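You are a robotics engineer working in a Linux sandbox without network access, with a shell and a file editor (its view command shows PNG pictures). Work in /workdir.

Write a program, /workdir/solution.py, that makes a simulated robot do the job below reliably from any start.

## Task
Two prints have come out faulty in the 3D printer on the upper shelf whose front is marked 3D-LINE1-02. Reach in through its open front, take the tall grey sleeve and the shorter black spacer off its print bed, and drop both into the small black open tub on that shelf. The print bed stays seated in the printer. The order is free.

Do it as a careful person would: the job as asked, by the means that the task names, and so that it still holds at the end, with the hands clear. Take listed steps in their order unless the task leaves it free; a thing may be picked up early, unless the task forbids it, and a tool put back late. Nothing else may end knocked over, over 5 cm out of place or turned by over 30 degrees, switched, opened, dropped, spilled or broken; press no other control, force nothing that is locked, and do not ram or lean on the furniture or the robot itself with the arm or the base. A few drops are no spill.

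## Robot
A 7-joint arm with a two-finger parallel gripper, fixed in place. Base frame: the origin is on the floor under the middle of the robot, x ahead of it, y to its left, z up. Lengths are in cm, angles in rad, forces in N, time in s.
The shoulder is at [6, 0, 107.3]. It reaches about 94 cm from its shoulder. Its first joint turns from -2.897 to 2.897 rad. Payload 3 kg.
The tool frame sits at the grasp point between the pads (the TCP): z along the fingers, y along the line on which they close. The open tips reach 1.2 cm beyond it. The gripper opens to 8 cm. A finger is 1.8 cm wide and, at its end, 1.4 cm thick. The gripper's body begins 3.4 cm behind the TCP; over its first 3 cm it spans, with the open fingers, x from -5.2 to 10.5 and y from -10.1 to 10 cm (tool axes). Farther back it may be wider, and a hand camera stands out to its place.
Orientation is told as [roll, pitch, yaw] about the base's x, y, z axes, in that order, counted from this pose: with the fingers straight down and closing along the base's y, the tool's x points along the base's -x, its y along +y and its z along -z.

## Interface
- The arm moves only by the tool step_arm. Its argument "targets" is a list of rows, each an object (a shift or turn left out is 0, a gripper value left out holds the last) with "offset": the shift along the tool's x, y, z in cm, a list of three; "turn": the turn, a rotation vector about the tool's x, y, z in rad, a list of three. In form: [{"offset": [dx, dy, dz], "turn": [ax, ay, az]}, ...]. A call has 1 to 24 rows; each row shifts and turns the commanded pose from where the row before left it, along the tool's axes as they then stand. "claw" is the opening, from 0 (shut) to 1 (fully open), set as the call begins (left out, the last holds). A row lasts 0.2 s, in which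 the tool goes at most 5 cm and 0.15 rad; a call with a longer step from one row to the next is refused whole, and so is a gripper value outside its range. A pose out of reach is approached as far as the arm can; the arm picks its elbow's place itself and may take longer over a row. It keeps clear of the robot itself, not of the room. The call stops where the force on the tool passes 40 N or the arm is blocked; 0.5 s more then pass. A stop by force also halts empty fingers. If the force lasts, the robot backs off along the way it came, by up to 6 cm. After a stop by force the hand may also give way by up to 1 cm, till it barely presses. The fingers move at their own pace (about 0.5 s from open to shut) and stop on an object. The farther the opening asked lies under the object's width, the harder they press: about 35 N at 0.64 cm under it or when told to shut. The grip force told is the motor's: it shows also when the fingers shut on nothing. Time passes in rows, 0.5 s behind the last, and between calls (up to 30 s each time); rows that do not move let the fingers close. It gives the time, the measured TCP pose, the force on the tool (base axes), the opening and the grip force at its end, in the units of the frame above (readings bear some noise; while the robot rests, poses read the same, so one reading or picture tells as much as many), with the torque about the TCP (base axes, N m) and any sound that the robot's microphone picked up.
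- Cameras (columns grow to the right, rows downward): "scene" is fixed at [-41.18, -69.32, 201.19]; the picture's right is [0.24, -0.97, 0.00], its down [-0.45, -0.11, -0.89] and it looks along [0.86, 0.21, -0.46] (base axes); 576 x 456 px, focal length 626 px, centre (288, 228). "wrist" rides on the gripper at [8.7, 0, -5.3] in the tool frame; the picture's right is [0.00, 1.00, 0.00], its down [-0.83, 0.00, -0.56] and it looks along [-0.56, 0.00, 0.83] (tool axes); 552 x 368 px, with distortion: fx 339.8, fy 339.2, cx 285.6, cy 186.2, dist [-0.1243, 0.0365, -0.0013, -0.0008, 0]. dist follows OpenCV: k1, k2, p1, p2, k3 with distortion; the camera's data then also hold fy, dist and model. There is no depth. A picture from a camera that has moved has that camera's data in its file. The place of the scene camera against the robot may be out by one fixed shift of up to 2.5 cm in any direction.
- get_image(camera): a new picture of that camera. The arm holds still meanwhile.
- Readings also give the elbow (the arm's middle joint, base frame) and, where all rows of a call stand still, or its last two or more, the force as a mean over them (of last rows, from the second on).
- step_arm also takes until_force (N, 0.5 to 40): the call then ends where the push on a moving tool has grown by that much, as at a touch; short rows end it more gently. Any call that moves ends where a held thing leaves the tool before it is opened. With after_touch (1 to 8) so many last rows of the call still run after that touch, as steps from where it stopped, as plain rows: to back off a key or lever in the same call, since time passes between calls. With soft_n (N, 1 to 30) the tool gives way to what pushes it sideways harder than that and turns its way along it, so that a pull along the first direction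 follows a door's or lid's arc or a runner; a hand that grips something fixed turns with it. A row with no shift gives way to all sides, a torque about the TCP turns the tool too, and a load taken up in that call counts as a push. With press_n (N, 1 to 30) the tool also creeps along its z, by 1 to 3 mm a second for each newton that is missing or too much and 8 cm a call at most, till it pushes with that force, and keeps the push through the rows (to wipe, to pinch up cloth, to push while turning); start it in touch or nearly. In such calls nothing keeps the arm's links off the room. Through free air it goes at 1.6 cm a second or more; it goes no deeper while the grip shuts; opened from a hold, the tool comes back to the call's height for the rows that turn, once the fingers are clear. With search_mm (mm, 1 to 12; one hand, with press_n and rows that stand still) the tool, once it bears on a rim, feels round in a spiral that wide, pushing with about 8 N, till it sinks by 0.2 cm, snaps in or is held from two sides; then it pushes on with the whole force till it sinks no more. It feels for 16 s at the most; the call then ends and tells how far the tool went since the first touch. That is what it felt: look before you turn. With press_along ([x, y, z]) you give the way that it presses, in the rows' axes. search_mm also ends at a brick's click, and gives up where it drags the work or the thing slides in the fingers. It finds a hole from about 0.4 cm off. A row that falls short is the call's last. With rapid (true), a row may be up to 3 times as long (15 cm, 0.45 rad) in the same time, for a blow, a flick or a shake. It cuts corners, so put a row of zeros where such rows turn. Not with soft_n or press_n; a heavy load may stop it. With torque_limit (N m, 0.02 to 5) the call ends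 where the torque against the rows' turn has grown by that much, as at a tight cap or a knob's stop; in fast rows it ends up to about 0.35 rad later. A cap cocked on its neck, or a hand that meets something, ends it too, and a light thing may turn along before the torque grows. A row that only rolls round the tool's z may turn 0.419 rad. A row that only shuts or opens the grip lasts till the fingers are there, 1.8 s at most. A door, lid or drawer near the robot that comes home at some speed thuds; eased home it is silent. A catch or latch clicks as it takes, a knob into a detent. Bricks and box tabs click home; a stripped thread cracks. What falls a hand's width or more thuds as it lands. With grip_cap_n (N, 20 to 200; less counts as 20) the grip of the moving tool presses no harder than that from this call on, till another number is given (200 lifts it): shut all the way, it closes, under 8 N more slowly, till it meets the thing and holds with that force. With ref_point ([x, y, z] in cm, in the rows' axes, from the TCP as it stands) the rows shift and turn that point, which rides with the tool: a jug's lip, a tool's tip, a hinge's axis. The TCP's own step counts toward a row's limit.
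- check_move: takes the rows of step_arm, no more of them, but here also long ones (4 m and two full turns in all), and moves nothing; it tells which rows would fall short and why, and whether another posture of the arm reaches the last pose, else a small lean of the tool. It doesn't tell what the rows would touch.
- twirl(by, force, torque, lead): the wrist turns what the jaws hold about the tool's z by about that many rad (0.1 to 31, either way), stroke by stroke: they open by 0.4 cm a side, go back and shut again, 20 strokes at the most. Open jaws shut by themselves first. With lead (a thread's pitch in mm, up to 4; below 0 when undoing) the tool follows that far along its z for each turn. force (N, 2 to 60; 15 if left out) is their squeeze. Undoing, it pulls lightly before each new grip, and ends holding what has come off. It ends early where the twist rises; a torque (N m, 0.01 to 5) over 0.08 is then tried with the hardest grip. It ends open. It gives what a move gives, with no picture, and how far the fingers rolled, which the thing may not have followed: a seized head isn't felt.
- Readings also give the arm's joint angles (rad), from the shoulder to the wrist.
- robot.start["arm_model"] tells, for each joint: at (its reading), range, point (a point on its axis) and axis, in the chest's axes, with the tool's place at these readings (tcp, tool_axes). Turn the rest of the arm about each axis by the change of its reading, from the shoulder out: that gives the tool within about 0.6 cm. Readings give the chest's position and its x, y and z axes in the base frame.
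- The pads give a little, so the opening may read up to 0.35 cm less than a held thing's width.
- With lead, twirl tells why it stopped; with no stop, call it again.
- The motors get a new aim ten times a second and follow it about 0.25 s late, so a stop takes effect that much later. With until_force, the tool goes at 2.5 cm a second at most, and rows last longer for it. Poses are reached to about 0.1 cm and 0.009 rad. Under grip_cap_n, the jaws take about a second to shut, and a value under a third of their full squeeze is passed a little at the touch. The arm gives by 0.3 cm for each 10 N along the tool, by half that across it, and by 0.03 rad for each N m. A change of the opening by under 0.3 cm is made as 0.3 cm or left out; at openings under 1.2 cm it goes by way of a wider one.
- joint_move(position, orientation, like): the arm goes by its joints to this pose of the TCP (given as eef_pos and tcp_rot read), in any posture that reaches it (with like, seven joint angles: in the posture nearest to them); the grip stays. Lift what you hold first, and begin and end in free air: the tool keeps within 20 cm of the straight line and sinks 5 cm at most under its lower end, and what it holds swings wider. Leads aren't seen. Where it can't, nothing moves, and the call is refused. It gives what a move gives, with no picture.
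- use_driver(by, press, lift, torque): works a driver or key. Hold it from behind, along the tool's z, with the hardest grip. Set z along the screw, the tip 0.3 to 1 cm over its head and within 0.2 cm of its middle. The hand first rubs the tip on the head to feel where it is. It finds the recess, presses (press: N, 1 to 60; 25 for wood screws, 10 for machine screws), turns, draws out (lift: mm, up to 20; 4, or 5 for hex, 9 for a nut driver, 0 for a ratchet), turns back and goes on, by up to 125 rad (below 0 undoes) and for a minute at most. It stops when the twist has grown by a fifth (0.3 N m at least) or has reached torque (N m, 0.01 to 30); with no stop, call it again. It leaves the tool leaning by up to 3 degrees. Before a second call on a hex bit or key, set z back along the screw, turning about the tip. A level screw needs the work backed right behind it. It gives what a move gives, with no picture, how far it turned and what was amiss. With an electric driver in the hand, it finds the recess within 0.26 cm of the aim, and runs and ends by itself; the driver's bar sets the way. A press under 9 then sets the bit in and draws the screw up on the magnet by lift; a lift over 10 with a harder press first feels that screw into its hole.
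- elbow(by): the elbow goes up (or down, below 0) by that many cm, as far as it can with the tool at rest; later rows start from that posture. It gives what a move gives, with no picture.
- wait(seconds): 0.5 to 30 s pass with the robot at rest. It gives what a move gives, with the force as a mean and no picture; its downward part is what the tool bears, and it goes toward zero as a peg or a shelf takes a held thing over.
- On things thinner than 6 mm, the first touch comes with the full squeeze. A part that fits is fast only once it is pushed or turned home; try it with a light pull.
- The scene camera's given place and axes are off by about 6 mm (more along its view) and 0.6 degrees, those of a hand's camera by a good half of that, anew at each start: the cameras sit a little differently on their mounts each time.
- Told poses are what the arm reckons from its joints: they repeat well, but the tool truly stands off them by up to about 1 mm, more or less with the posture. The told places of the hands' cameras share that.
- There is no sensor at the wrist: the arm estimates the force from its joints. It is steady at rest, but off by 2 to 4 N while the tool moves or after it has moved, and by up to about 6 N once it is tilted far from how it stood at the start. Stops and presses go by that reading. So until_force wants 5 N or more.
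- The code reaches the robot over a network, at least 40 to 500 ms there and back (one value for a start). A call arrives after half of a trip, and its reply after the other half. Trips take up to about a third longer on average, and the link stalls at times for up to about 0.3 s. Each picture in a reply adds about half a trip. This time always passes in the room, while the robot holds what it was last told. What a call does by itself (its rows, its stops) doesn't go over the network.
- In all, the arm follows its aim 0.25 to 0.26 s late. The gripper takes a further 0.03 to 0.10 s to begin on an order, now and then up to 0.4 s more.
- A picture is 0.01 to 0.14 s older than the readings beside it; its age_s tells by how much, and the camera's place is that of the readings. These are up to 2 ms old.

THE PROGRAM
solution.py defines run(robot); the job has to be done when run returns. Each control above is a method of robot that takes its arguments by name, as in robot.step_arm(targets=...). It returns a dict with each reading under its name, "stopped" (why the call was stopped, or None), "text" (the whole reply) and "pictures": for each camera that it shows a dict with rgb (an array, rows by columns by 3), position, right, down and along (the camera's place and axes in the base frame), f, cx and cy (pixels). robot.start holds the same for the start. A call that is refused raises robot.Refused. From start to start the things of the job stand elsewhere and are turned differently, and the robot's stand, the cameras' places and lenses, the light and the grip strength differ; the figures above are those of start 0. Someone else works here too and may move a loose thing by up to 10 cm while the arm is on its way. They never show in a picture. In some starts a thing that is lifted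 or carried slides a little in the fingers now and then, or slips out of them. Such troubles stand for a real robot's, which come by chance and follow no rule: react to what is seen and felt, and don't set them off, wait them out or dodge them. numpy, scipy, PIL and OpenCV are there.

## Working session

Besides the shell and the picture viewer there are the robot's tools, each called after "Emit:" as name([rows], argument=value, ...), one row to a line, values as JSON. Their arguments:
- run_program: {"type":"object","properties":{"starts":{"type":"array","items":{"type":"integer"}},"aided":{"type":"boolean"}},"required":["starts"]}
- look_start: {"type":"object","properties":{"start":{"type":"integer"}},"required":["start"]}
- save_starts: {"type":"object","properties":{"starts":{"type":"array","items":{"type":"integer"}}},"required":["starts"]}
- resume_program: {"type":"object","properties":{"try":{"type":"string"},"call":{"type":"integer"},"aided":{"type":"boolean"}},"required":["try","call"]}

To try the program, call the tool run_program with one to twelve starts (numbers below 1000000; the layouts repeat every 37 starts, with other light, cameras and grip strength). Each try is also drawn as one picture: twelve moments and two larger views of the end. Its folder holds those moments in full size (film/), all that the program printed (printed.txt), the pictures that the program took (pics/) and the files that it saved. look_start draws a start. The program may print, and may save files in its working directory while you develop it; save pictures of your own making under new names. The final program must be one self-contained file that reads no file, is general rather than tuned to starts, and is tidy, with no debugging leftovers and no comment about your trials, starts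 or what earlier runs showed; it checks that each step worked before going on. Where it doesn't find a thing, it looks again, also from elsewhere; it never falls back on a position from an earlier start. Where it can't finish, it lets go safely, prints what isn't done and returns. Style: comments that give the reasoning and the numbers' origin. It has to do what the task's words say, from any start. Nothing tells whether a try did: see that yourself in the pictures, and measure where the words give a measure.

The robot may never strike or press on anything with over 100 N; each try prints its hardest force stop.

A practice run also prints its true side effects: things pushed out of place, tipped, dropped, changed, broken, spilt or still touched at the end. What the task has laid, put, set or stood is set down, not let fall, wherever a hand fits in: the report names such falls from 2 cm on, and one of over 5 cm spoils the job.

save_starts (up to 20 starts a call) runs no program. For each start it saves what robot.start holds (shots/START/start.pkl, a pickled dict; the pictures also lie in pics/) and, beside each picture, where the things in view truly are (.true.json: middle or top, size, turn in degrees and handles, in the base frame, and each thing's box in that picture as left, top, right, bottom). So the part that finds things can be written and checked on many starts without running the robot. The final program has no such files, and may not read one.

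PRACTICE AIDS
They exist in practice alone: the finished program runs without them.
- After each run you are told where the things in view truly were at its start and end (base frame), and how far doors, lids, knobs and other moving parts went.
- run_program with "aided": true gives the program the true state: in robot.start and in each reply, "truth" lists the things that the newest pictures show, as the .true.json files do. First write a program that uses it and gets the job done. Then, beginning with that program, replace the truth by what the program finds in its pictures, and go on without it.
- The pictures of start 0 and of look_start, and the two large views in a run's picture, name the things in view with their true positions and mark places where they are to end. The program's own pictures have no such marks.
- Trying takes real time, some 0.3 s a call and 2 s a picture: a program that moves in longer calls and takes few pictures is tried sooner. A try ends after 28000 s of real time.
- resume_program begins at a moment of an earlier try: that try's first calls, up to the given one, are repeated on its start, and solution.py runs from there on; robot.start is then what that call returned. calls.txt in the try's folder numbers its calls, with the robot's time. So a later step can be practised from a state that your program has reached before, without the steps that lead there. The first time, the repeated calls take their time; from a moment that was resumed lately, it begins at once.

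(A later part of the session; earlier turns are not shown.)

```bash
cd /workdir && cat mk.sh && wc -l src/* && cat src/10_arm*
```

```text
cat src/[0-4]*.py > core.py; cat core.py src/50_job.py $@ > solution.py
   20 src/00_head.py
  245 src/10_arm.py
  219 src/20_move.py
  180 src/30_see.py
  112 src/32_printer.py
  273 src/34_things.py
  150 src/40_plan.py
  346 src/50_job.py
 1545 total
# ---------------------------------------------------------------------------------------------
# Poses (4 x 4 matrices, cm)
# ---------------------------------------------------------------------------------------------

UP = np.array([0.0, 0.0, 1.0])
FINGERS_DOWN = np.diag([-1.0, 1.0, -1.0])  # the tool's axes where tcp_rot reads zero


def pose(position=(0, 0, 0), axes=np.eye(3)):
    matrix = np.zeros(np.broadcast_shapes(np.shape(position)[:-1], axes.shape[:-2]) + (4, 4))
    matrix[..., :3, :3], matrix[..., :3, 3], matrix[..., 3, 3] = axes, position, 1
    return matrix


def turned(axis, degrees):
    return Rotation.from_euler(axis, degrees, degrees=True).as_matrix()


def moved(matrix, shift):
    return pose(matrix[..., :3, 3] + shift, matrix[..., :3, :3])


def place(matrix, points):
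    points = np.asarray(points, float)
    shift = matrix[..., None, :3, 3] if points.ndim > 1 else matrix[..., :3, 3]
    return points @ matrix[..., :3, :3].swapaxes(-1, -2) + shift


def hand(position, yaw, pitch, roll=0.0):
    """Tool poses with the camera on top: yaw turns left, pitch dips the fingers (degrees)."""
    level = np.array([[0.0, 0.0, 1.0], [0.0, -1.0, 0.0], [1.0, 0.0, 0.0]])
    angles = np.stack(np.broadcast_arrays(yaw, pitch, roll), -1)
    return pose(position, turned("ZYX", angles) @ level)


def between(a, b, count):
    """So many poses on the straight way from a to b, b included; a and b may be arrays."""
    a, b = np.broadcast_arrays(a, b)
    share = np.arange(1, count + 1)[:, None] / count
    rest = (a[..., :3, :3].swapaxes(-1, -2) @ b[..., :3, :3]).reshape(-1, 3, 3)
    twists = share * Rotation.from_matrix(rest).as_rotvec()[:, None]
    turns = Rotation.from_rotvec(twists.reshape(-1, 3)).as_matrix()
    a, b = a[..., None, :, :], b[..., None, :, :]
    return pose(a[..., :3, 3] + share * (b - a)[..., :3, 3],
                a[..., :3, :3] @ turns.reshape(a.shape[:-3] + (count, 3, 3)))


def apart(a, b):
    """Distance (cm) and angle (rad) between two poses."""
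    return (np.linalg.norm(b[:3, 3] - a[:3, 3]),
            Rotation.from_matrix(a[:3, :3].T @ b[:3, :3]).magnitude())


def chain(stops, counts):
    """Paths along straight lines through the stops, with so many poses on each leg."""
    stops = np.broadcast_arrays(*stops)
    return np.concatenate([between(*leg) for leg in zip(stops, stops[1:], counts)], -3)


def line(stops, step=2.0):
    """One path through the stops, in steps of at most that many cm and 0.04 rad for each cm."""
    legs = [apart(a, b) for a, b in zip(stops, stops[1:])]
    return chain(stops, [int(max(way, angle / 0.04) / step) + 1 for way, angle in legs])


def evolve(merit, mean, spread, rounds=8, size=120):
    """Cross-entropy search: the parameters with the highest merit, and that merit."""
    random = np.random.default_rng(0)
    mean, spread = np.array(mean, float), np.diag(np.square(spread, dtype=float))
    best = mean
    for _ in range(rounds):
        options = random.multivariate_normal(mean, spread, size, method="eigh")
        options[0], options[1] = best, mean
        merits = merit(options)
        elite = options[np.argsort(-merits)[:size // 8]]
        spread = 0.5 * spread + 0.5 * (elite - mean).T @ (elite - mean) / len(elite)
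        best, mean = elite[0], elite.mean(0)
    return best, merits.max()


# ---------------------------------------------------------------------------------------------
# The arm: a Franka Panda. Nothing keeps it off the room, so every move is played through first.
# ---------------------------------------------------------------------------------------------

SHOULDER = (6.0, 0.0, 107.3)
# The maker's link table (a, alpha, d), and how this robot's readings map to its joint angles.
LINKS = [(0, 0, 0), (0, -90, 0), (0, 90, 31.6), (8.25, 90, 0), (-8.25, -90, 38.4), (0, 90, 0),
         (8.8, 90, 0)]
JOINT_SIGN = np.array([1, 1, 1, -1, 1, -1, 1.0])
JOINT_ZERO = np.array([0, 0, 0, 0, 0, np.pi, np.pi / 4])
FLANGE_TO_TOOL = pose((0, 0, 20.7), turned("z", 135))
ELBOW, WRIST, TOOL = 3, 5, 7  # places in the list of frames: seven links, then the tool
# The elbow is straight at 0.47 rad and the wrist at 0; rows can't be followed through there.
MOST_STRETCHED = 0.6, 0.15

# Balls that cover the links: frame, centre, radius, and the gap that each is to keep. The
# elbow's place is foreseen less well than the hand's, so it keeps the widest gap.
ARM_BALLS = [(frame, *ball, gap) for frame, gap, balls in [
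    (1, 3.5, [(0, 0, 7.5, 6), (0, -12, 0, 6), (0, -17, 0, 6)]),
    (2, 3.5, [(0, 0, -9, 6), (8.25, 7, 0, 5.6), (8.25, 2, 0, 5.7), (4, 3, -3, 5.7)]),
    (3, 3.5, [(0, 0, 2, 5.7), (0, 0, 7.2, 5.6), (-8.25, 8, 0, 6), (-4, 3, 3, 5.7)]),
    (4, 3.0, [(0, 0, -22, 5.8), (0, 4.5, -18, 4.5), (0, 7.5, -14, 3.7)]),
    (4, 2.0, [(0, 8.5, -10, 3.7), (0, 9, -6, 3.9), (0, 3.5, 0, 5.3), (0, 8.3, 0, 5.2)]),
    (5, 1.5, [(0, 0, 1.5, 5.3), (4.4, 1, 1, 5)]),
    (5, 0.8, [(8.8, 5.2, 0, 4.2), (8.8, 1.5, 0, 4.8), (8.8, -2.5, 0, 4.8)]),
    (TOOL, 1.0, [(0, 0, -12.8, 4.7), (2, -6, -12.4, 2.8), (-2, -6, -12.4, 2.8)]),
] for ball in balls]
# The gripper's body as the data sheet gives it (y to 10.1, x from -5.2), and the camera.
ARM_BALLS += [(TOOL, 0, y, z, radius, 0.7) for y in (-7.2, -4.8, -2.4, 0, 2.4, 4.8, 7.2)
              for z, radius in ((-5.3, 2.3), (-7.9, 3.0))]
ARM_BALLS += [(TOOL, side * x, y, z, 1.0, 0.7) for side in (-1, 1) for y in (-9.2, 9.2)
              for x, z in ((1.0, -4.3), (1.2, -6), (1.4, -7.7), (1.5, -9.2))]
ARM_BALLS += [(TOOL, -3.2, 0, -5.4, 2.15, 0.3), (TOOL, 8.9, 0, -6, 2.4, 1.0),
              (TOOL, 5.3, 0, -7.8, 1.8, 1.0)]


def finger_balls(opening):
    """Balls (x, y, z, radius) round the fingers at this opening, in the tool's frame."""
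    return [(0, side * (opening / 2 + out), z, radius) for side in (-1, 1)
            for out, z, radius in ((0.7, 0.3, 1.1), (1.0, -1.3, 1.2), (1.4, -2.7, 1.3))]


def link_frames(joints):
    """Frames of the links and the tool in the base frame, for any array of postures."""
    angles = np.asarray(joints) * JOINT_SIGN + JOINT_ZERO
    frames, frame = [], pose(SHOULDER)
    for k, (a, alpha, d) in enumerate(LINKS):
        spin = np.zeros(angles.shape[:-1] + (4, 4))
        spin[..., 0, 0] = spin[..., 1, 1] = np.cos(angles[..., k])
        spin[..., 1, 0] = np.sin(angles[..., k])
        spin[..., 0, 1] = -spin[..., 1, 0]
        spin[..., 2, 2] = spin[..., 3, 3] = 1
        spin[..., 2, 3] = d
        frame = frame @ pose((a, 0, 0), turned("x", alpha)) @ spin
        frames.append(frame)
    return np.stack(frames + [frame @ FLANGE_TO_TOOL], axis=-3)


def pose_error(frames, goal):
    """Jacobian and the way from the tool to the goal; 30 cm weigh as much as one radian."""
    tool = frames[..., TOOL, :, :]
    axes = frames[..., :TOOL, :3, 2] * JOINT_SIGN[:, None]
    levers = tool[..., None, :3, 3] - frames[..., :TOOL, :3, 3]
    jacobian = np.concatenate([np.cross(axes, levers) / 30, axes], -1).swapaxes(-1, -2)
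    twist = 0.5 * np.cross(tool[..., :3, :3], goal[..., :3, :3], axis=-2).sum(-1)
    return jacobian, np.concatenate([(goal[..., :3, 3] - tool[..., :3, 3]) / 30, twist], -1)


def replay(joints, paths):
    """Postures along each of the tool's paths, and by how much (cm) each pose is missed.

    step_arm takes the least joint motion for each row, which is what the pseudo-inverse gives.
    """
    joints = np.array(np.broadcast_to(joints, (len(paths), 7)))
    postures, misses = [], []
    frames = link_frames(joints)
    for goal in paths.swapaxes(0, 1):
        for share in (0.5, 1.0, 1.0):
            jacobian, error = pose_error(frames, goal)
            square = jacobian @ jacobian.swapaxes(1, 2) + 1e-3 * np.eye(6)
            change = (jacobian.swapaxes(1, 2) @ np.linalg.solve(square, error[..., None]))[..., 0]
            joints = joints + np.clip(share * change, -0.3, 0.3)
            frames = link_frames(joints)
        postures.append(joints)
        misses.append(30 * np.linalg.norm(pose_error(frames, goal)[1], axis=-1))
    return np.stack(postures, 1), np.stack(misses, 1)


def swing_elbow(joints, rise):
    """Postures while the elbow rises by that many cm (or sinks) and the tool rests."""
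    postures, first = [joints], link_frames(joints)
    for _ in range(30):
        frames = link_frames(joints)
        jacobian, error = pose_error(frames, first[TOOL])
        idle = np.linalg.svd(jacobian)[2][-1]  # the joint motion that doesn't move the tool
        slope = (link_frames(joints + 0.01 * idle) - frames)[ELBOW, 2, 3] / 0.01
        rest = rise - (frames - first)[ELBOW, 2, 3]
        if abs(slope) < 1 or abs(rest) < 0.1:
            break
        joints = joints + idle * np.clip(rest / slope, -0.1, 0.1) + np.linalg.pinv(jacobian) @ error
        postures.append(joints)
    return np.array(postures)


def box(u, v, z):
    """An upright box as (pose, half sizes), from its three ranges."""
    ranges = np.array([u, v, z], float)
    return pose(ranges.mean(1)), np.ptp(ranges, axis=1) / 2


def plank(v, a, b, depth):
    """A box whose front edge runs from a to b, both (u, z), and which reaches depth behind it."""
    (u0, z0), (u1, z1) = a, b
    axes = turned("y", np.degrees(np.arctan2(u1 - u0, z1 - z0)))
    centre = np.array([(u0 + u1) / 2, np.mean(v), (z0 + z1) / 2]) + axes[:, 0] * depth / 2
    return pose(centre, axes), np.array([depth, np.ptp(v), np.hypot(u1 - u0, z1 - z0)]) / 2


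def gaps(points, boxes):
    """Distance from each point to the nearest of the boxes; below zero inside of one."""
    nearest = np.full(points.shape[:-1], np.inf)
    for frame, half in boxes:
        out = np.abs((points - frame[:3, 3]) @ frame[:3, :3]) - half
        x, y, z = np.moveaxis(out, -1, 0)
        outside = np.sqrt(np.maximum(x, 0) ** 2 + np.maximum(y, 0) ** 2 + np.maximum(z, 0) ** 2)
        nearest = np.minimum(nearest, outside + np.minimum(np.maximum(np.maximum(x, y), z), 0))
    return nearest


# The robot's own mast with its head, in the base frame.
MAST = [box((-20.5, -14.5), (14.5, 20.5), (70, 165)), box((-24, -7), (10.5, 25), (154, 167))]

# ---------------------------------------------------------------------------------------------
# The furniture in the printer's frame: the origin is on the floor under the middle of the bed,
# u points into the printer, v to the left, z up. Sizes are measured with the hand camera.
# ---------------------------------------------------------------------------------------------

SHELF_Z, DECK_Z, BED_Z, ROOF_Z = 138.9, 144.7, 148.5, 175.5
FRONT_U, SIDE_V = -16.5, 29.2
PRINTER_SPACING = 104.8  # the shelf's other printer stands that far to the left

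FURNITURE = [
    box((-27, 40), (-49.3, 250), (130.5, SHELF_Z)),          # shelf with its front beam
    box((-27, 40), (-49.3, 250), (0, 92)),                   # what stands on the shelf below
    box((-26.5, -21.3), (-49.3, -42.5), (0, 250)),           # the rack's upright
    box((-33, -26), (-50, -46), (125, 135)),                 # hook on it
    box((-22, 40), (-47, -44), (138, 143.5)),                # level brace
    plank((-47.2, -44.2), (-22.2, 141), (12.4, 190), 2.6),   # slanted brace
    box((-300, 40), (-90, -50), (0, 250)),                   # lamp, wall and the next rack
    box((-97, -74), (41, 62), (0, 100)),                     # post in the aisle
    box((-19, 30), (42, 70), (SHELF_Z, 175)),                # dry box
    box((-21, -18), (35, 38), (SHELF_Z, 143)),               # spare part on the shelf
    box((FRONT_U, 16.5), (-SIDE_V, SIDE_V), (SHELF_Z, DECK_Z)),
    box((-17.4, -16), (22.5, 25), (140, 143.5)),             # power switch
    box((-17, -16), (-25.8, -18.6), (140.6, 142.8)),         # start key and bed-down key
    box((-8, 8), (-16.5, 16.5), (147.6, BED_Z)),             # the bed, with its corners cut
    box((-7, 7), (-17.5, 17.5), (147.6, BED_Z)),
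    box((-9.8, 9), (-13, 13), (DECK_Z, 148)),                # the bed's carrier
    box((-1.2, 1.2), (-19, 19), (DECK_Z, 148.4)),
    box((8.5, 16.5), (-SIDE_V, SIDE_V), (DECK_Z, ROOF_Z)),   # back wall with the bed's lift
    box((FRONT_U, 16.5), (-SIDE_V, SIDE_V), (168.3, ROOF_Z)),
    box((-10.7, -8.8), (-21.5, 21.5), (167.4, 169)),         # light bar under the roof
    box((-3.7, 3.7), (16.4, 24.6), (165.3, 169)),            # parked print head
] + [plank(v, *edge) for v in ((-SIDE_V, -27.9), (27.9, SIDE_V))  # side walls: slant and foot
     for edge in (((-3, 149.7), (2, 168.5), 12), ((-11, DECK_Z), (-3, 149.7), 5))]
```

```bash
cd /workdir && cat src/34_things*
```

```text
# ---------------------------------------------------------------------------------------------
# The loose things, in the printer's frame. Sizes are measured with the hand camera.
# ---------------------------------------------------------------------------------------------

# A print is a tube with a wider foot ring. Its frame is at its middle, z pointing to its top.
# Shade is the range of its flank's brightness against the bed's.
Kind = namedtuple("Kind", "name length radius foot_radius shade")
SLEEVE = Kind("grey sleeve", 6.4, 1.2, 1.5, (0.47, 1.5))
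SPACER = Kind("black spacer", 4.0, 0.95, 1.25, (0.0, 0.5))

# Chance alone fits up to half of a print's outline; from two thirds on no other view is needed.
LIKELY, SURE = 0.57, 0.66

TUB_HALF = np.array([3.1, 4.5])  # outside, at the rim; the tub's frame is on the floor under it
TUB_WALL = 0.2
TUB_FLOOR_Z, RIM_Z = 139.3, 146.8


def floor_under(u, v):
    on_bed = (np.abs(u) < 8) & (np.abs(v) < 17.5)
    return np.where(on_bed, BED_Z, np.where((u > FRONT_U) & (np.abs(v) < SIDE_V), DECK_Z, SHELF_Z))


def tilted(u, v, z, heading, tilt):
    return flat_pose(u, v, z, heading) @ pose(axes=Rotation.from_rotvec(
        np.radians(tilt)[..., None] * (0, 1, 0)).as_matrix())


def resting(kind, u, v, heading, lying):
    """Frames of prints that stand or lie on the bed, the printer's deck or the shelf."""
    height = np.where(lying, kind.radius + kind.foot_radius, kind.length) / 2
    return tilted(u, v, floor_under(u, v) + height, heading, 93 * lying)  # the foot props it up


def facing(frames, picture):
    """The frames spun about their z till x faces the camera, and the camera's x and z in them."""
    x, y, z = np.moveaxis(place(np.linalg.inv(frames), picture.camera[:3, 3]), -1, 0)
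    return frames @ flat_pose(0, 0, 0, np.degrees(np.arctan2(y, x))), np.hypot(x, y), z


END = 32  # so many of a print's edge samples, the first ones, belong to its nearer end


def print_edges(kind, frames, picture):
    """A print's outline: the nearer end with its bore, half of the farther end and both flanks."""
    frames, _, height = facing(frames, picture)
    flanks = [strokes([(0.1, side * kind.radius, end * (kind.length / 2 - 0.3)) for end in (-1, 1)], 0.5)
              for side in (-1, 1)]
    ends = [(kind.radius - 0.03, kind.length / 2), (kind.foot_radius, -kind.length / 2)]
    views = [np.concatenate([ring(*near, 20), ring(0.48 * kind.radius, near[1], END - 20),
                             np.roll(ring(*far, 20), 5, 0)[:11], *flanks])
             for near, far in (ends, ends[::-1])]
    return np.where((height > 0)[..., None, None, None], *(laid(frames, view) for view in views))


def fit_print(kind, frame, picture, spread, axes=np.eye(3), count=None):
    """The print's frame, moved within the spread (six values, as for nudge) till it fits the
    picture, and the share of its outline in view that fits. Count limits the samples used."""
    edges = print_edges(kind, frame, picture)[:count]
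    pixels = picture.project(edges[:, 0])
    seen = picture.read(picture.free, pixels) > 0
    for k in range(END, len(pixels)):  # the nearer end hides what lies behind it
        seen[k] &= cv2.pointPolygonTest(as_pairs(pixels[:20]), (pixels[k].real, pixels[k].imag), True) < -3
    spun, _, height = facing(frame, picture)
    if abs(height) < kind.length / 2 + 1:  # from the side, only the front of the nearer end's rim shows
        seen[:END] &= place(np.linalg.inv(spun), edges[:END, 0])[:, 0] > 0.5 * kind.radius
    if seen.sum() < 12:
        return frame, 0.0
    pivot = pose(frame[:3, 3], axes)

    def change(x):
        return pivot @ nudge(x) @ np.linalg.inv(pivot)

    # Its edges are rounded by about 0.1 cm, which from close by is more than 2 pixels.
    reaches = np.array([8, 4, 2.5]) * max(1, 16 / apart(picture.camera, frame)[0])
    found, share = fit([picture], lambda x, _: laid(change(x), edges[seen]), np.zeros(6), spread, reaches)
    return change(found) @ frame, share * min(seen.sum() / 20, 1)


def fit_resting(kind, frame, picture):
    """The same for a print that keeps its height and its tilt."""
    lying = abs(frame[2, 2]) < 0.9
    return fit_print(kind, frame, picture, np.array([0.6, 0.6, 0.03, 0.1, 0.1, 10 if lying else 0.1]))


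def looks_right(kind, frame, picture):
    """Is the flank as bright as this print's against the floor beside it, and not orange?"""
    frame = facing(frame, picture)[0]

    def colour(x, y):
        pixels = picture.project(place(frame, grid([x], [-y, y], np.linspace(-0.3, 0.3, 7) * kind.length)))
        return np.median([picture.read(plane, pixels) for plane in np.moveaxis(picture.rgb, 2, 0)], 1) + 1

    red, green, blue = colour(kind.radius, 0.3) / colour(0, 1.5 * kind.foot_radius)
    # The deck is about as bright as the bed, the shelf 0.43 times.
    shade = green * (0.43 if floor_under(*frame[:2, 3]) == SHELF_Z else 1)
    return kind.shade[0] < shade < kind.shade[1] and blue > 0.85 * red


def best_print(kind, picture, options, frames, refine):
    """The best fitting frames(*option), each option beginning with u and v, and its share."""
    def score(options):
        return picture.support(print_edges(kind, frames(*options.T), picture)[:, ::2], 3).mean(1)

    if len(options) == 0:
        return None, 0.0
    guesses = best_of(options, score, 8, np.r_[1.2, 1.2, np.full(options.shape[1] - 2, 45)])
    best = best_fit(refine(frames(*guess)) for guess in guesses)
    # A line behind the print can hold its outline a little too deep, or one before it too near.
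    return best_fit([best, *(refine(moved(best[0], (shift, 0, 0))) for shift in (-0.45, 0.45))])


def find_on_bed(kind, picture):
    """A print that stands on the bed: its frame and the share of its outline that fits."""
    def refine(frame):
        frame, share = fit_resting(kind, frame, picture)
        return frame, share * looks_right(kind, frame, picture)

    options = grid(np.arange(-7.8, 8, 0.3), np.arange(-17.3, 17.5, 0.3), [0], [0])
    return best_print(kind, picture, options, partial(resting, kind), refine)


def find_fallen(kind, picture):
    """The same for a print that stands or lies anywhere in or before the printer.

    Many straight edges there would fit a lying print, and the sleeve's own are faint on the deck.
    So it counts just as much that the picture has changed within the outline, and not around it.
    """
    # The sleeve is bluer than the printer and brighter than the shelf; the spacer is just dark.
    tint = picture.bluer + 0.09 * picture.brighter
    changed = picture.compared & ((tint > 0.015) | (picture.brighter > 0.3) if kind is SLEEVE
                                  else (tint < 0) & (picture.brighter < -0.25))

    def cover(frames, across):
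        points = grid([0], np.multiply(across, kind.radius), np.linspace(-0.4, 0.4, 7) * kind.length)
        pixels = picture.project(place(facing(frames, picture)[0], points))
        in_view = picture.read(picture.compared, pixels).mean(-1)
        return picture.read(changed, pixels).mean(-1) / np.maximum(in_view, 0.7)

    def contrast(frames):
        return cover(frames, [-0.7, 0, 0.7]) - cover(frames, [-1.9, 1.9])

    def refine(frame):
        frame, share = fit_resting(kind, frame, picture)
        return frame, (share + contrast(frame)) / 2

    results, near_change = [], cv2.dilate(np.uint8(changed), np.ones((15, 15)))
    for lying, step, headings in ((0, 0.3, [0]), (1, 0.5, np.arange(0, 360, 15))):
        options = grid(np.arange(-26.5, 8, step), np.arange(-44, 29, step), [0], [lying])
        centres = resting(kind, *options.T)[:, :3, 3]
        sight_lines = centres + np.linspace(0, 0.4, 9)[:, None, None] * (picture.camera[:3, 3] - centres)
        in_sight = gaps(sight_lines, FURNITURE).min(0) > 0
        options = options[in_sight & (picture.read(near_change, picture.project(centres)) > 0)]
        options = (options[:, None] + grid([0], [0], headings, [0])).reshape(-1, 4)
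        options = options[contrast(resting(kind, *options.T)) > 0.45]
        results.append(best_print(kind, picture, options, partial(resting, kind), refine))
    return best_fit(results)


def find_again(kind, former, picture):
    """A print at or close to where it was seen before. A lying one may be the other way round."""
    frame, share = fit_resting(kind, former, picture)
    if abs(former[2, 2]) > 0.9 or share > SURE:
        return frame, share
    steps, turns = np.arange(-1.5, 1.6, 0.3), np.add.outer([0, 180], np.arange(-30, 31, 6)).ravel()
    heading = np.degrees(np.arctan2(former[1, 2], former[0, 2]))
    options = grid(former[0, 3] + steps, former[1, 3] + steps, heading + turns, [1])
    refine = partial(fit_resting, kind, picture=picture)
    return best_fit([(frame, share), best_print(kind, picture, options, partial(resting, kind), refine)])


def find_held(kind, frame, picture):
    """A held print, which may have slid between the pads. The camera sees only its upper end,
    and only of a print that hangs upright."""
    if frame[2, 2] < 0.7:
        return frame
    ways = np.array([picture.camera[:3, 1], -UP])  # toward the hand, and down

    def score(options):
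        edges = print_edges(kind, moved(frame, options @ ways), picture)
        return picture.support(edges[:, :END], 4).mean(1)

    options = grid(np.arange(-1.2, 1.3, 0.1), np.arange(-0.6, 0.75 * kind.length, 0.2))
    spread = np.array([0.2, 0.2, 0.4, 1, 1, 1])
    (same, share), *slid = (fit_print(kind, moved(frame, guess @ ways), picture, spread, count=END)
                            for guess in [np.zeros(2), *best_of(options, score, 4, (0.25, 0.7))])
    # Where it was, less evidence will do. Deep in the pads' shade only half of the end shows.
    return best_fit([(same, share + 0.15), *slid, (frame, 0.45)])[0]


def find_in_tub(picture, tub):
    """The top of the sleeve that stands or leans in the tub, and the share of it that fits.

    Deeper parts catch no light. A lean lowers the top by only 0.5 cm, so one height does for both.
    """
    height = TUB_FLOOR_Z + SLEEVE.length / 2
    options = grid(np.arange(-2, 2.1, 0.2), np.arange(-3.4, 3.5, 0.2), [height], [0])

    def score(options):
        edges = print_edges(SLEEVE, tub @ flat_pose(*options.T), picture)
        return picture.support(edges[:, :END], 2).mean(1)

    spread = np.array([0.6, 0.6, 0.3, 6, 6, 0.1])
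    frame, share = best_fit(fit_print(SLEEVE, tub @ flat_pose(*guess), picture, spread, count=END)
                            for guess in best_of(options, score, 3, 0.8))
    return place(frame, SLEEVE.length / 2 * UP), share


def find_astray(kind, pictures, tub):
    """A print that is caught in the tub's mouth or stands by its walls, and the share that fits.

    In any one picture the rim or the sleeve's top could pass for it, so it has to fit them all.
    Options hold u, v, z, heading and tilt.
    """
    def score(options):
        frames = tilted(*options.T)
        return np.prod([picture.support(print_edges(kind, frames, picture)[:, ::2], 3).mean(1).clip(0)
                        for picture in pictures], 0)

    def refine(guess, spread):
        frame = tilted(*evolve(score, guess, spread)[0])
        play = np.array([0.15, 0.15, 0.15, 3, 3, 3])
        return frame, min(fit_print(kind, frame, picture, play)[1] for picture in pictures)

    def around(reach, *more):
        options = grid(*(np.arange(-half, half, 0.5) for half in TUB_HALF + reach), *more)
        return np.c_[place(tub, options[:, :3]), options[:, 3:]]

    caught = around(0, RIM_Z + np.array([0, 0.6, 1.2]), np.arange(0, 360, 20), np.arange(0, 130, 25))
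    beside = around(5, [SHELF_Z + kind.length / 2], [0], [0])
    beside = beside[gaps(beside[:, :3], [(tub, np.r_[TUB_HALF, RIM_Z]), *FURNITURE]) > 0.5]
    searches = (caught, (0.3, 0.3, 0.4, 10, 10)), (beside, (0.3, 0.3, 0, 0, 0))
    return best_fit(refine(guess, spread) for options, spread in searches
                    for guess in best_of(options, score, 8, (1, 1, 2, 45, 45)))


def rounded(half, z, radius):
    """Edge samples of a level rectangle with round corners."""
    arcs = ring(radius, z, 12) @ turned("z", 15).T
    return np.concatenate([oblong((-half[0], half[0]), (-half[1], half[1]), z, radius, 0.5),
                           arcs + np.sign(arcs[:, :1]) * np.r_[np.subtract(half, radius), 0]])


TUB_RIM = rounded(TUB_HALF - TUB_WALL / 2, RIM_Z, 0.6)


def find_tub(pictures, former=None):
    """The tub's frame on the shelf beside the printer, or None if no place clearly fits best."""
    def score(options):
        samples = laid(flat_pose(*options.T), TUB_RIM[::2])
        return sum(picture.support(samples, 2.5).mean(1) for picture in pictures)

    def refine(u, v, _, yaw):
        (u, v, yaw), share = fit(pictures, lambda x, _: laid(flat_pose(x[0], x[1], 0, x[2]), TUB_RIM),
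                                 (u, v, yaw), (1, 1, 8), (10, 5, 2.5))
        return flat_pose(u, v, 0, yaw), share

    def same(a, b):
        return np.linalg.norm(a[:2, 3] - b[:2, 3]) < 1.2 and abs(a[:2, 0] @ b[:2, 0]) > 0.98

    options = grid(np.arange(-25, 6, 0.4), np.arange(-45, -24, 0.4), [0], np.arange(0, 180, 6))
    options = options[(options[:, 1] < -SIDE_V - 2) | (options[:, 0] < FRONT_U - 2)]
    guesses = best_of(options, score, 10, (1.2, 1.2, 0, 15))
    if former is not None:
        guesses.append((*former[:3, 3], np.degrees(np.arctan2(former[1, 0], former[0, 0]))))
    results = [refine(*guess) for guess in guesses]
    if former is not None:  # where it stood before, less evidence will do
        results = [(frame, share + 0.15 * same(frame, former)) for frame, share in results]
    best, share = best_fit(results)
    rival = max([0.35] + [share for frame, share in results if not same(frame, best)])
    return best if share > rival + 0.12 else None
```

```bash
cd /workdir && cat src/50_job*
```

```text
# ---------------------------------------------------------------------------------------------
# The job
# ---------------------------------------------------------------------------------------------

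# Views as (target, distance, yaw, pitch). The tub is seen from several sides, as it is black in
# a dark corner. The deck and the shelf are where a print lands if it slips on the way.
TUB_VIEWS = [((-12, -37, 145), *view)
             for view in ((30, -40, 20), (25, -50, 30), (22, -35, 36), (22, -65, 36))]
BED_VIEWS = [((-3, 1, BED_Z), 26, 0, 16), ((-4, 12, BED_Z), 26, 15, 18), ((-4, -6, BED_Z), 24, -20, 20)]
DECK_VIEW = (-10, -19, DECK_Z), 26, -20, 22
SHELF_VIEW = (-21, -20, SHELF_Z), 30, -20, 30
BED_CORNER = (-6.3, -14.5)  # the last place over the bed on the way to the tub
GUARD = 12.0  # N; twice the error of the force that the arm estimates


class Job:
    def __init__(self, robot):
        self.robot, self.arm = robot, Arm(robot)
        self.mount = np.eye(4)        # how the hand camera sits off its told pose
        self.tub = None
        self.before = []              # pictures of bed, deck, shelf and tub before the first grip
        self.left = [SLEEVE, SPACER]  # the tall sleeve would be in the hand's way, so it goes first
        self.tries = []               # the prints that the hand has gone for so far
        self.places = {}              # frames of the prints that are left, as last seen
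        self.sighted = {}             # how well they fit, if that is fresh enough to plan a grip on
        self.sleeve_top = None        # where the sleeve's top is, if it stands or leans in the tub
        self.held = None              # kind and frame, in the tool's frame, of the print in hand
        self.way_in = []              # the stops of the last grip

    def look(self, masked=True):
        """A picture of the hand camera in the printer's frame."""
        picture = Picture(self.robot.get_image(camera="wrist")["pictures"]["wrist"], self.arm.tool_in_base)
        picture.camera = np.linalg.inv(self.arm.printer) @ picture.camera @ self.mount
        return self.mask(picture) if masked else picture

    def mask(self, picture):
        """Leave the fingers and their load out of a picture."""
        for ball in finger_balls(self.arm.reading["grip_width"]) + self.arm.load:
            picture.hide(place(self.arm.tool, ball[:3]), 1.15 * ball[3])
        return picture

    def look_from(self, target, distance, yaw, pitch):
        if target[1] > -30:  # before the printer, the hand points halfway along the arm's bearing
            yaw += self.arm.bearing((0, 0)) / 2
        self.avoid()
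        self.arm.go(plan_view(self.arm, np.array(target, float), distance, yaw, pitch))
        return self.look()

    def look_again(self, earlier):
        """A picture from the stand of an earlier one, with what has changed outside the tub."""
        self.avoid()
        self.arm.go([np.linalg.inv(self.arm.printer) @ earlier.stand])
        for centre in grid([-1.2, 1.2], [-2.6, 0, 2.6], SHELF_Z + np.array([2, 4.5, 7])):
            earlier.hide(place(self.tub, centre), 2.0)
        picture = self.look()
        picture.compare(earlier)
        return picture

    def avoid(self, target=None):
        """Tell the arm of the loose things. Till the tub is found, it blocks that end of the shelf.

        Of the print to be gripped only the core counts: the hand's balls keep 1 cm to spare.
        """
        things = [box((-24, 6), (-44, -30), (SHELF_Z, RIM_Z))] if self.tub is None else tub_boxes(self.tub)
        for kind, frame in self.places.items():
            core = frame, np.array([0.4, 0.4, kind.length / 2 - 0.3])
            things.append(core if kind is target else print_box(kind, frame))
        self.arm.things = things

    def place_printer(self):
        """Place the printer roughly with the scene camera. Where it is hidden, the other printer
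        on the shelf may show where it is; or it is the arm that hides it, which then ducks."""
        picture = self.robot.start["pictures"]["scene"]
        for _ in range(3):
            for aside in (0, PRINTER_SPACING):
                printer, lead = find_printer(Picture(picture), aside)
                if lead > 0.18:
                    self.arm.printer = printer
                    return
            if self.arm.tool[2, 3] > SHOULDER[2] + 10:
                self.arm.follow([moved(self.arm.tool, -8 * UP)], guard=GUARD)
            picture = self.robot.get_image(camera="scene")["pictures"]["scene"]
        raise Trouble("the scene camera doesn't show the printer")

    def settle(self, pictures, search):
        """Correct the printer's frame and the camera's mount, if the pictures show the printer."""
        change, mount, share = register(pictures, search)
        if share < 0.55:
            return False
        self.arm.printer, self.mount = self.arm.printer @ change, self.mount @ mount
        for picture in pictures:
            picture.camera = np.linalg.inv(change) @ picture.camera @ mount
        return True

    def survey(self):
        """Measure the printer with the hand camera, read its marking, find the tub and the prints."""
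        self.place_printer()
        self.avoid()
        self.arm.unfold()
        for turn in (-12, 24, None):
            front = self.look()
            if self.settle([front], search=6):
                whole, last_sign = read_marking(front, np.eye(4))
                if whole > 0.6 and last_sign > 0.45:
                    break
            if turn is None:
                raise Trouble("no printer marked 3D-LINE1-02 is in view")
            tool = backed(self.arm.tool, 2)
            self.arm.follow([pose(tool[:3, 3], turned("z", turn) @ tool[:3, :3])], guard=GUARD)
        pictures = [self.look_from(*view) for view in (SHELF_VIEW, *TUB_VIEWS[:2], DECK_VIEW, BED_VIEWS[0])]
        if not self.settle([front, *pictures], search=0.5):
            raise Trouble("the pictures of the printer don't agree")
        shelf, *beside, deck, bed = pictures
        self.before = [bed, deck, shelf, beside[0]]
        self.seek_tub(beside)
        self.note_prints(bed)
        for kind, frame in self.places.items():  # what the prints hide can't be compared later
            for ball in print_balls(kind, frame):
                bed.hide(np.array(ball[:3]), 1.25 * ball[3])

    def seek_tub(self, pictures):
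        """Find the tub in the pictures, adding views from elsewhere till its place is clear."""
        for view in TUB_VIEWS[::-1] + [None]:
            tub = find_tub(pictures[-3:], self.tub)
            if tub is not None:
                self.tub = tub
                return
            if view is None:
                raise Trouble("the tub isn't to be seen")
            pictures.append(self.look_from(*view))

    def note_prints(self, picture):
        """Note where the picture shows prints better than those before it did."""
        finders = [find_on_bed] if picture.compared is None else [find_on_bed, find_fallen]
        for kind in self.left:
            for find in finders:
                if self.sighted.get(kind, 0) < SURE:
                    frame, share = find(kind, picture)
                    if share > self.sighted.get(kind, LIKELY):
                        self.places[kind], self.sighted[kind] = frame, share

    def seek_prints(self):
        """Look round till all prints that are left are sighted: one unseen might get knocked."""
        for view in self.before + BED_VIEWS[1:]:
            if all(self.sighted.get(kind, 0) >= SURE for kind in self.left):
                return
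            try:
                self.note_prints(self.look_again(view) if view in self.before else self.look_from(*view))
            except NoWay:
                continue

    def choose_grip(self):
        """The first print that can be seen and reached, and its grip. After three tries at one
        print, the other has its turn."""
        self.seek_prints()
        trouble = NoWay("no print that is left is to be seen")
        for kind in sorted(self.left, key=lambda kind: self.tries.count(kind) // 3):
            if kind in self.sighted:
                self.avoid(kind)
                try:
                    return kind, plan_grip(self.arm, kind, self.places[kind])
                except NoWay as no_way:
                    trouble = no_way
        self.sighted = {}
        raise trouble

    def sight(self, kind, tolerance):
        """Measure a print again from close by; it has to be within the tolerance (cm) of its place."""
        former = self.places.pop(kind)
        frame, share = find_again(kind, former, self.look())
        if share < 0.5:
            raise Trouble(f"the {kind.name} is no longer where it was")
        self.places[kind] = frame
        parallel = abs(frame[:3, 2] @ former[:3, 2]) > np.cos(np.radians(10))
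        if apart(frame, former)[0] > tolerance or not parallel:
            self.sighted = dict.fromkeys(self.places, SURE)
            raise Trouble(f"the {kind.name} is off the place that its grip was planned for")
        return frame

    def pick(self, kind, grip):
        """Take a print. It is sighted three times on the way in, as someone may move it."""
        arm, (ready, above, at) = self.arm, grip.stops
        planned, shift, self.sighted = self.places[kind], np.zeros(3), {}
        self.tries.append(kind)
        arm.set_jaws(grip.opening)
        arm.go(grip.stops)
        for leg in ([], [between(ready, above, 2)[0]], [above, at]):
            arm.follow([moved(stop, shift) for stop in leg], 1.0, GUARD)
            shift = (self.sight(kind, 0.4 if leg else 0.8) - planned)[:3, 3]
        self.way_in = [moved(stop, shift) for stop in grip.stops]
        arm.set_jaws(0)
        self.hold(kind, seated(np.linalg.inv(arm.tool) @ self.places.pop(kind)))
        arm.follow([self.way_in[1]], 0.5, GUARD + 3)

    def hold(self, kind, frame):
        """Note how a print sits in the jaws, and check that their opening agrees."""
        # The pads give by up to 0.35 cm; on the foot ring they stand 0.6 cm wider.
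        width = kind.length if abs(frame[1, 2]) > 0.7 else 2 * kind.radius
        if not -0.5 < self.arm.reading["grip_width"] - width < 0.9:
            self.held, self.arm.load = None, []
            raise Trouble(f"the jaws don't hold the {kind.name}")
        self.held, self.arm.load = (kind, frame), print_balls(kind, frame)

    def carry(self):
        """Keep low over the bed as far as it goes, so that a print that slips doesn't fall far."""
        arm, tool = self.arm, self.arm.tool
        if floor_under(*tool[:2, 3]) != BED_Z or tool[1, 3] < BED_CORNER[1] + 3:
            return
        self.avoid()
        yaw = np.degrees(np.arctan2(tool[1, 2], tool[0, 2]))
        corners = [pose((*BED_CORNER, tool[2, 3]), turned("z", wish - yaw) @ tool[:3, :3])
                   for wish in arm.bearing(BED_CORNER) / 2 + np.array([-12, -25, 0])]
        slack = arm.foresee(between(tool, np.array(corners), 12))[0].min(1)
        if slack.max() > -0.1:
            arm.follow([corners[np.minimum(slack, 0.2).argmax()]])

    def taken(self):
        """The place in the tub that is the other print's. The first goes to the far end, which
        leaves the easier end to the second."""
        to_tub = np.linalg.inv(self.tub)
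        if self.sleeve_top is not None:
            return place(to_tub, self.sleeve_top)[:2]
        near = np.sign(place(to_tub @ np.linalg.inv(self.arm.printer), SHOULDER)[1])
        return np.array([0, 2.7 * (near if len(self.left) > 1 else -near)])

    def aim(self):
        """Bring the held print before the tub, and give the stops from there into its mouth.

        A look from there tells whether the tub is still in place and the print has slid.
        """
        arm, kind = self.arm, self.held[0]
        for _ in range(4):
            self.avoid()
            tub, held = self.tub, self.held[1]
            stops = plan_release(arm, kind, held, tub, self.taken())
            arm.go(stops, room=0.8)
            picture = self.look(masked=False)
            seen = np.linalg.inv(arm.tool) @ find_held(kind, arm.tool @ held, picture)
            slid = apart(seen, held)[0] > 0.5
            self.hold(kind, seen if slid else held)
            self.seek_tub([self.mask(picture)])
            shift, turn = (self.tub - tub)[:3, 3], abs(self.tub[:3, 0] @ tub[:3, 1])
            if not slid and np.linalg.norm(shift) < 0.6 and turn < 0.08:
                if apart(arm.tool, stops[0])[0] > 1:  # the load hid the tub: it was seen from elsewhere
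                    arm.go(stops, room=0.8)
                return [moved(stop, shift) for stop in stops]
        raise Trouble("the tub or the print doesn't stay in its place")

    def drop(self):
        """Let the held print go in the tub's mouth, draw back and check where it went."""
        kind, (before, over, inside) = self.held[0], self.aim()
        self.arm.follow([over, inside], 1.0, GUARD)
        self.hold(*self.held)
        self.let_go()
        self.arm.follow([over, before], 1.0, GUARD)
        self.arm.set_jaws(8)
        self.check_tub(kind)
        self.left.remove(kind)

    def let_go(self):
        self.arm.set_jaws(min(self.arm.reading["grip_width"] + LET_GO, 8))
        self.held, self.arm.load = None, []

    def check_tub(self, kind):
        """Check a drop. Only a standing sleeve shows in the dark of the tub; otherwise a print
        counts as in when it is neither caught in the tub's mouth nor on the shelf around."""
        pictures = [self.look()]
        self.seek_tub(pictures)
        near = pictures[-1]
        if kind is SLEEVE or SLEEVE not in self.left:
            top, share = find_in_tub(near, self.tub)
            # If it leans, the wall may shade all but a third of its top: no proof, but worth avoiding.
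            self.sleeve_top = top if share > 0.3 else None
            if share > 0.5:
                if kind is SLEEVE:
                    return
                near.hide(top, SLEEVE.radius)
        far = self.look_again(self.before[-1])
        frame, share = find_astray(kind, [near, far], self.tub)
        if share < (LIKELY + SURE) / 2:
            frame, share = find_fallen(kind, far)
        if share > LIKELY:
            self.places[kind], self.sighted = frame, {kind: share}
            raise Trouble(f"the {kind.name} has missed the tub")

    def recover(self):
        """After a hitch: if the jaws are empty, open them and draw back the way they point."""
        arm = self.arm
        arm.reading = self.robot.wait(seconds=2)  # what moves comes to rest
        if self.held and arm.reading["grip_width"] > 1.0:
            return
        self.held, arm.load = None, []
        arm.set_jaws(max(arm.reading["grip_width"], 6))
        self.avoid()
        ways = np.array([between(arm.tool, backed(arm.tool, 7, slope), 5) for slope in (25, 10, 0, 45)])
        slack = np.minimum(arm.foresee(ways)[0], 0.5).sum(1)
        arm.follow([ways[slack.argmax(), -1]], 1.0, GUARD)

    def clear_bed(self):
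        """Bring the prints to the tub one by one, taking up again after each hitch."""
        patience, upset = 10, False
        while self.left:
            try:
                if upset:
                    self.recover()
                    upset = False
                if not self.held:
                    self.pick(*self.choose_grip())
                    self.carry()
                self.drop()
            except Trouble as trouble:
                # A search that found no way is unlikely to find one next time.
                upset = not isinstance(trouble, NoWay)
                patience -= 1 if upset else 4
                if patience <= 0:
                    raise
                print(f"Trying again: {trouble}.")

    def withdraw(self):
        """End with empty jaws and the hand clear. A print still in hand is set down where it stood."""
        self.avoid()
        if self.held:
            ready, above, at = self.way_in
            self.arm.go([above, at], room=0.5)
            self.arm.follow([at], 0.5, GUARD)
            self.let_go()
            self.arm.follow([above, ready], 1.0, GUARD)
        if self.tub is not None:
            self.arm.go(plan_view(self.arm, np.array([-12, -20, DECK_Z]), 38, -25, 20))


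def run(robot):
    job = Job(robot)
    try:
        job.survey()
        job.clear_bed()
    except (Trouble, robot.Refused) as trouble:
        print(f"Giving up: {trouble}.")
    try:
        job.withdraw()
    except (Trouble, robot.Refused) as trouble:
        print(f"The hand isn't clear: {trouble}.")
    for kind in job.left:
        print(f"Not done: the {kind.name} isn't known to be in the tub.")
```

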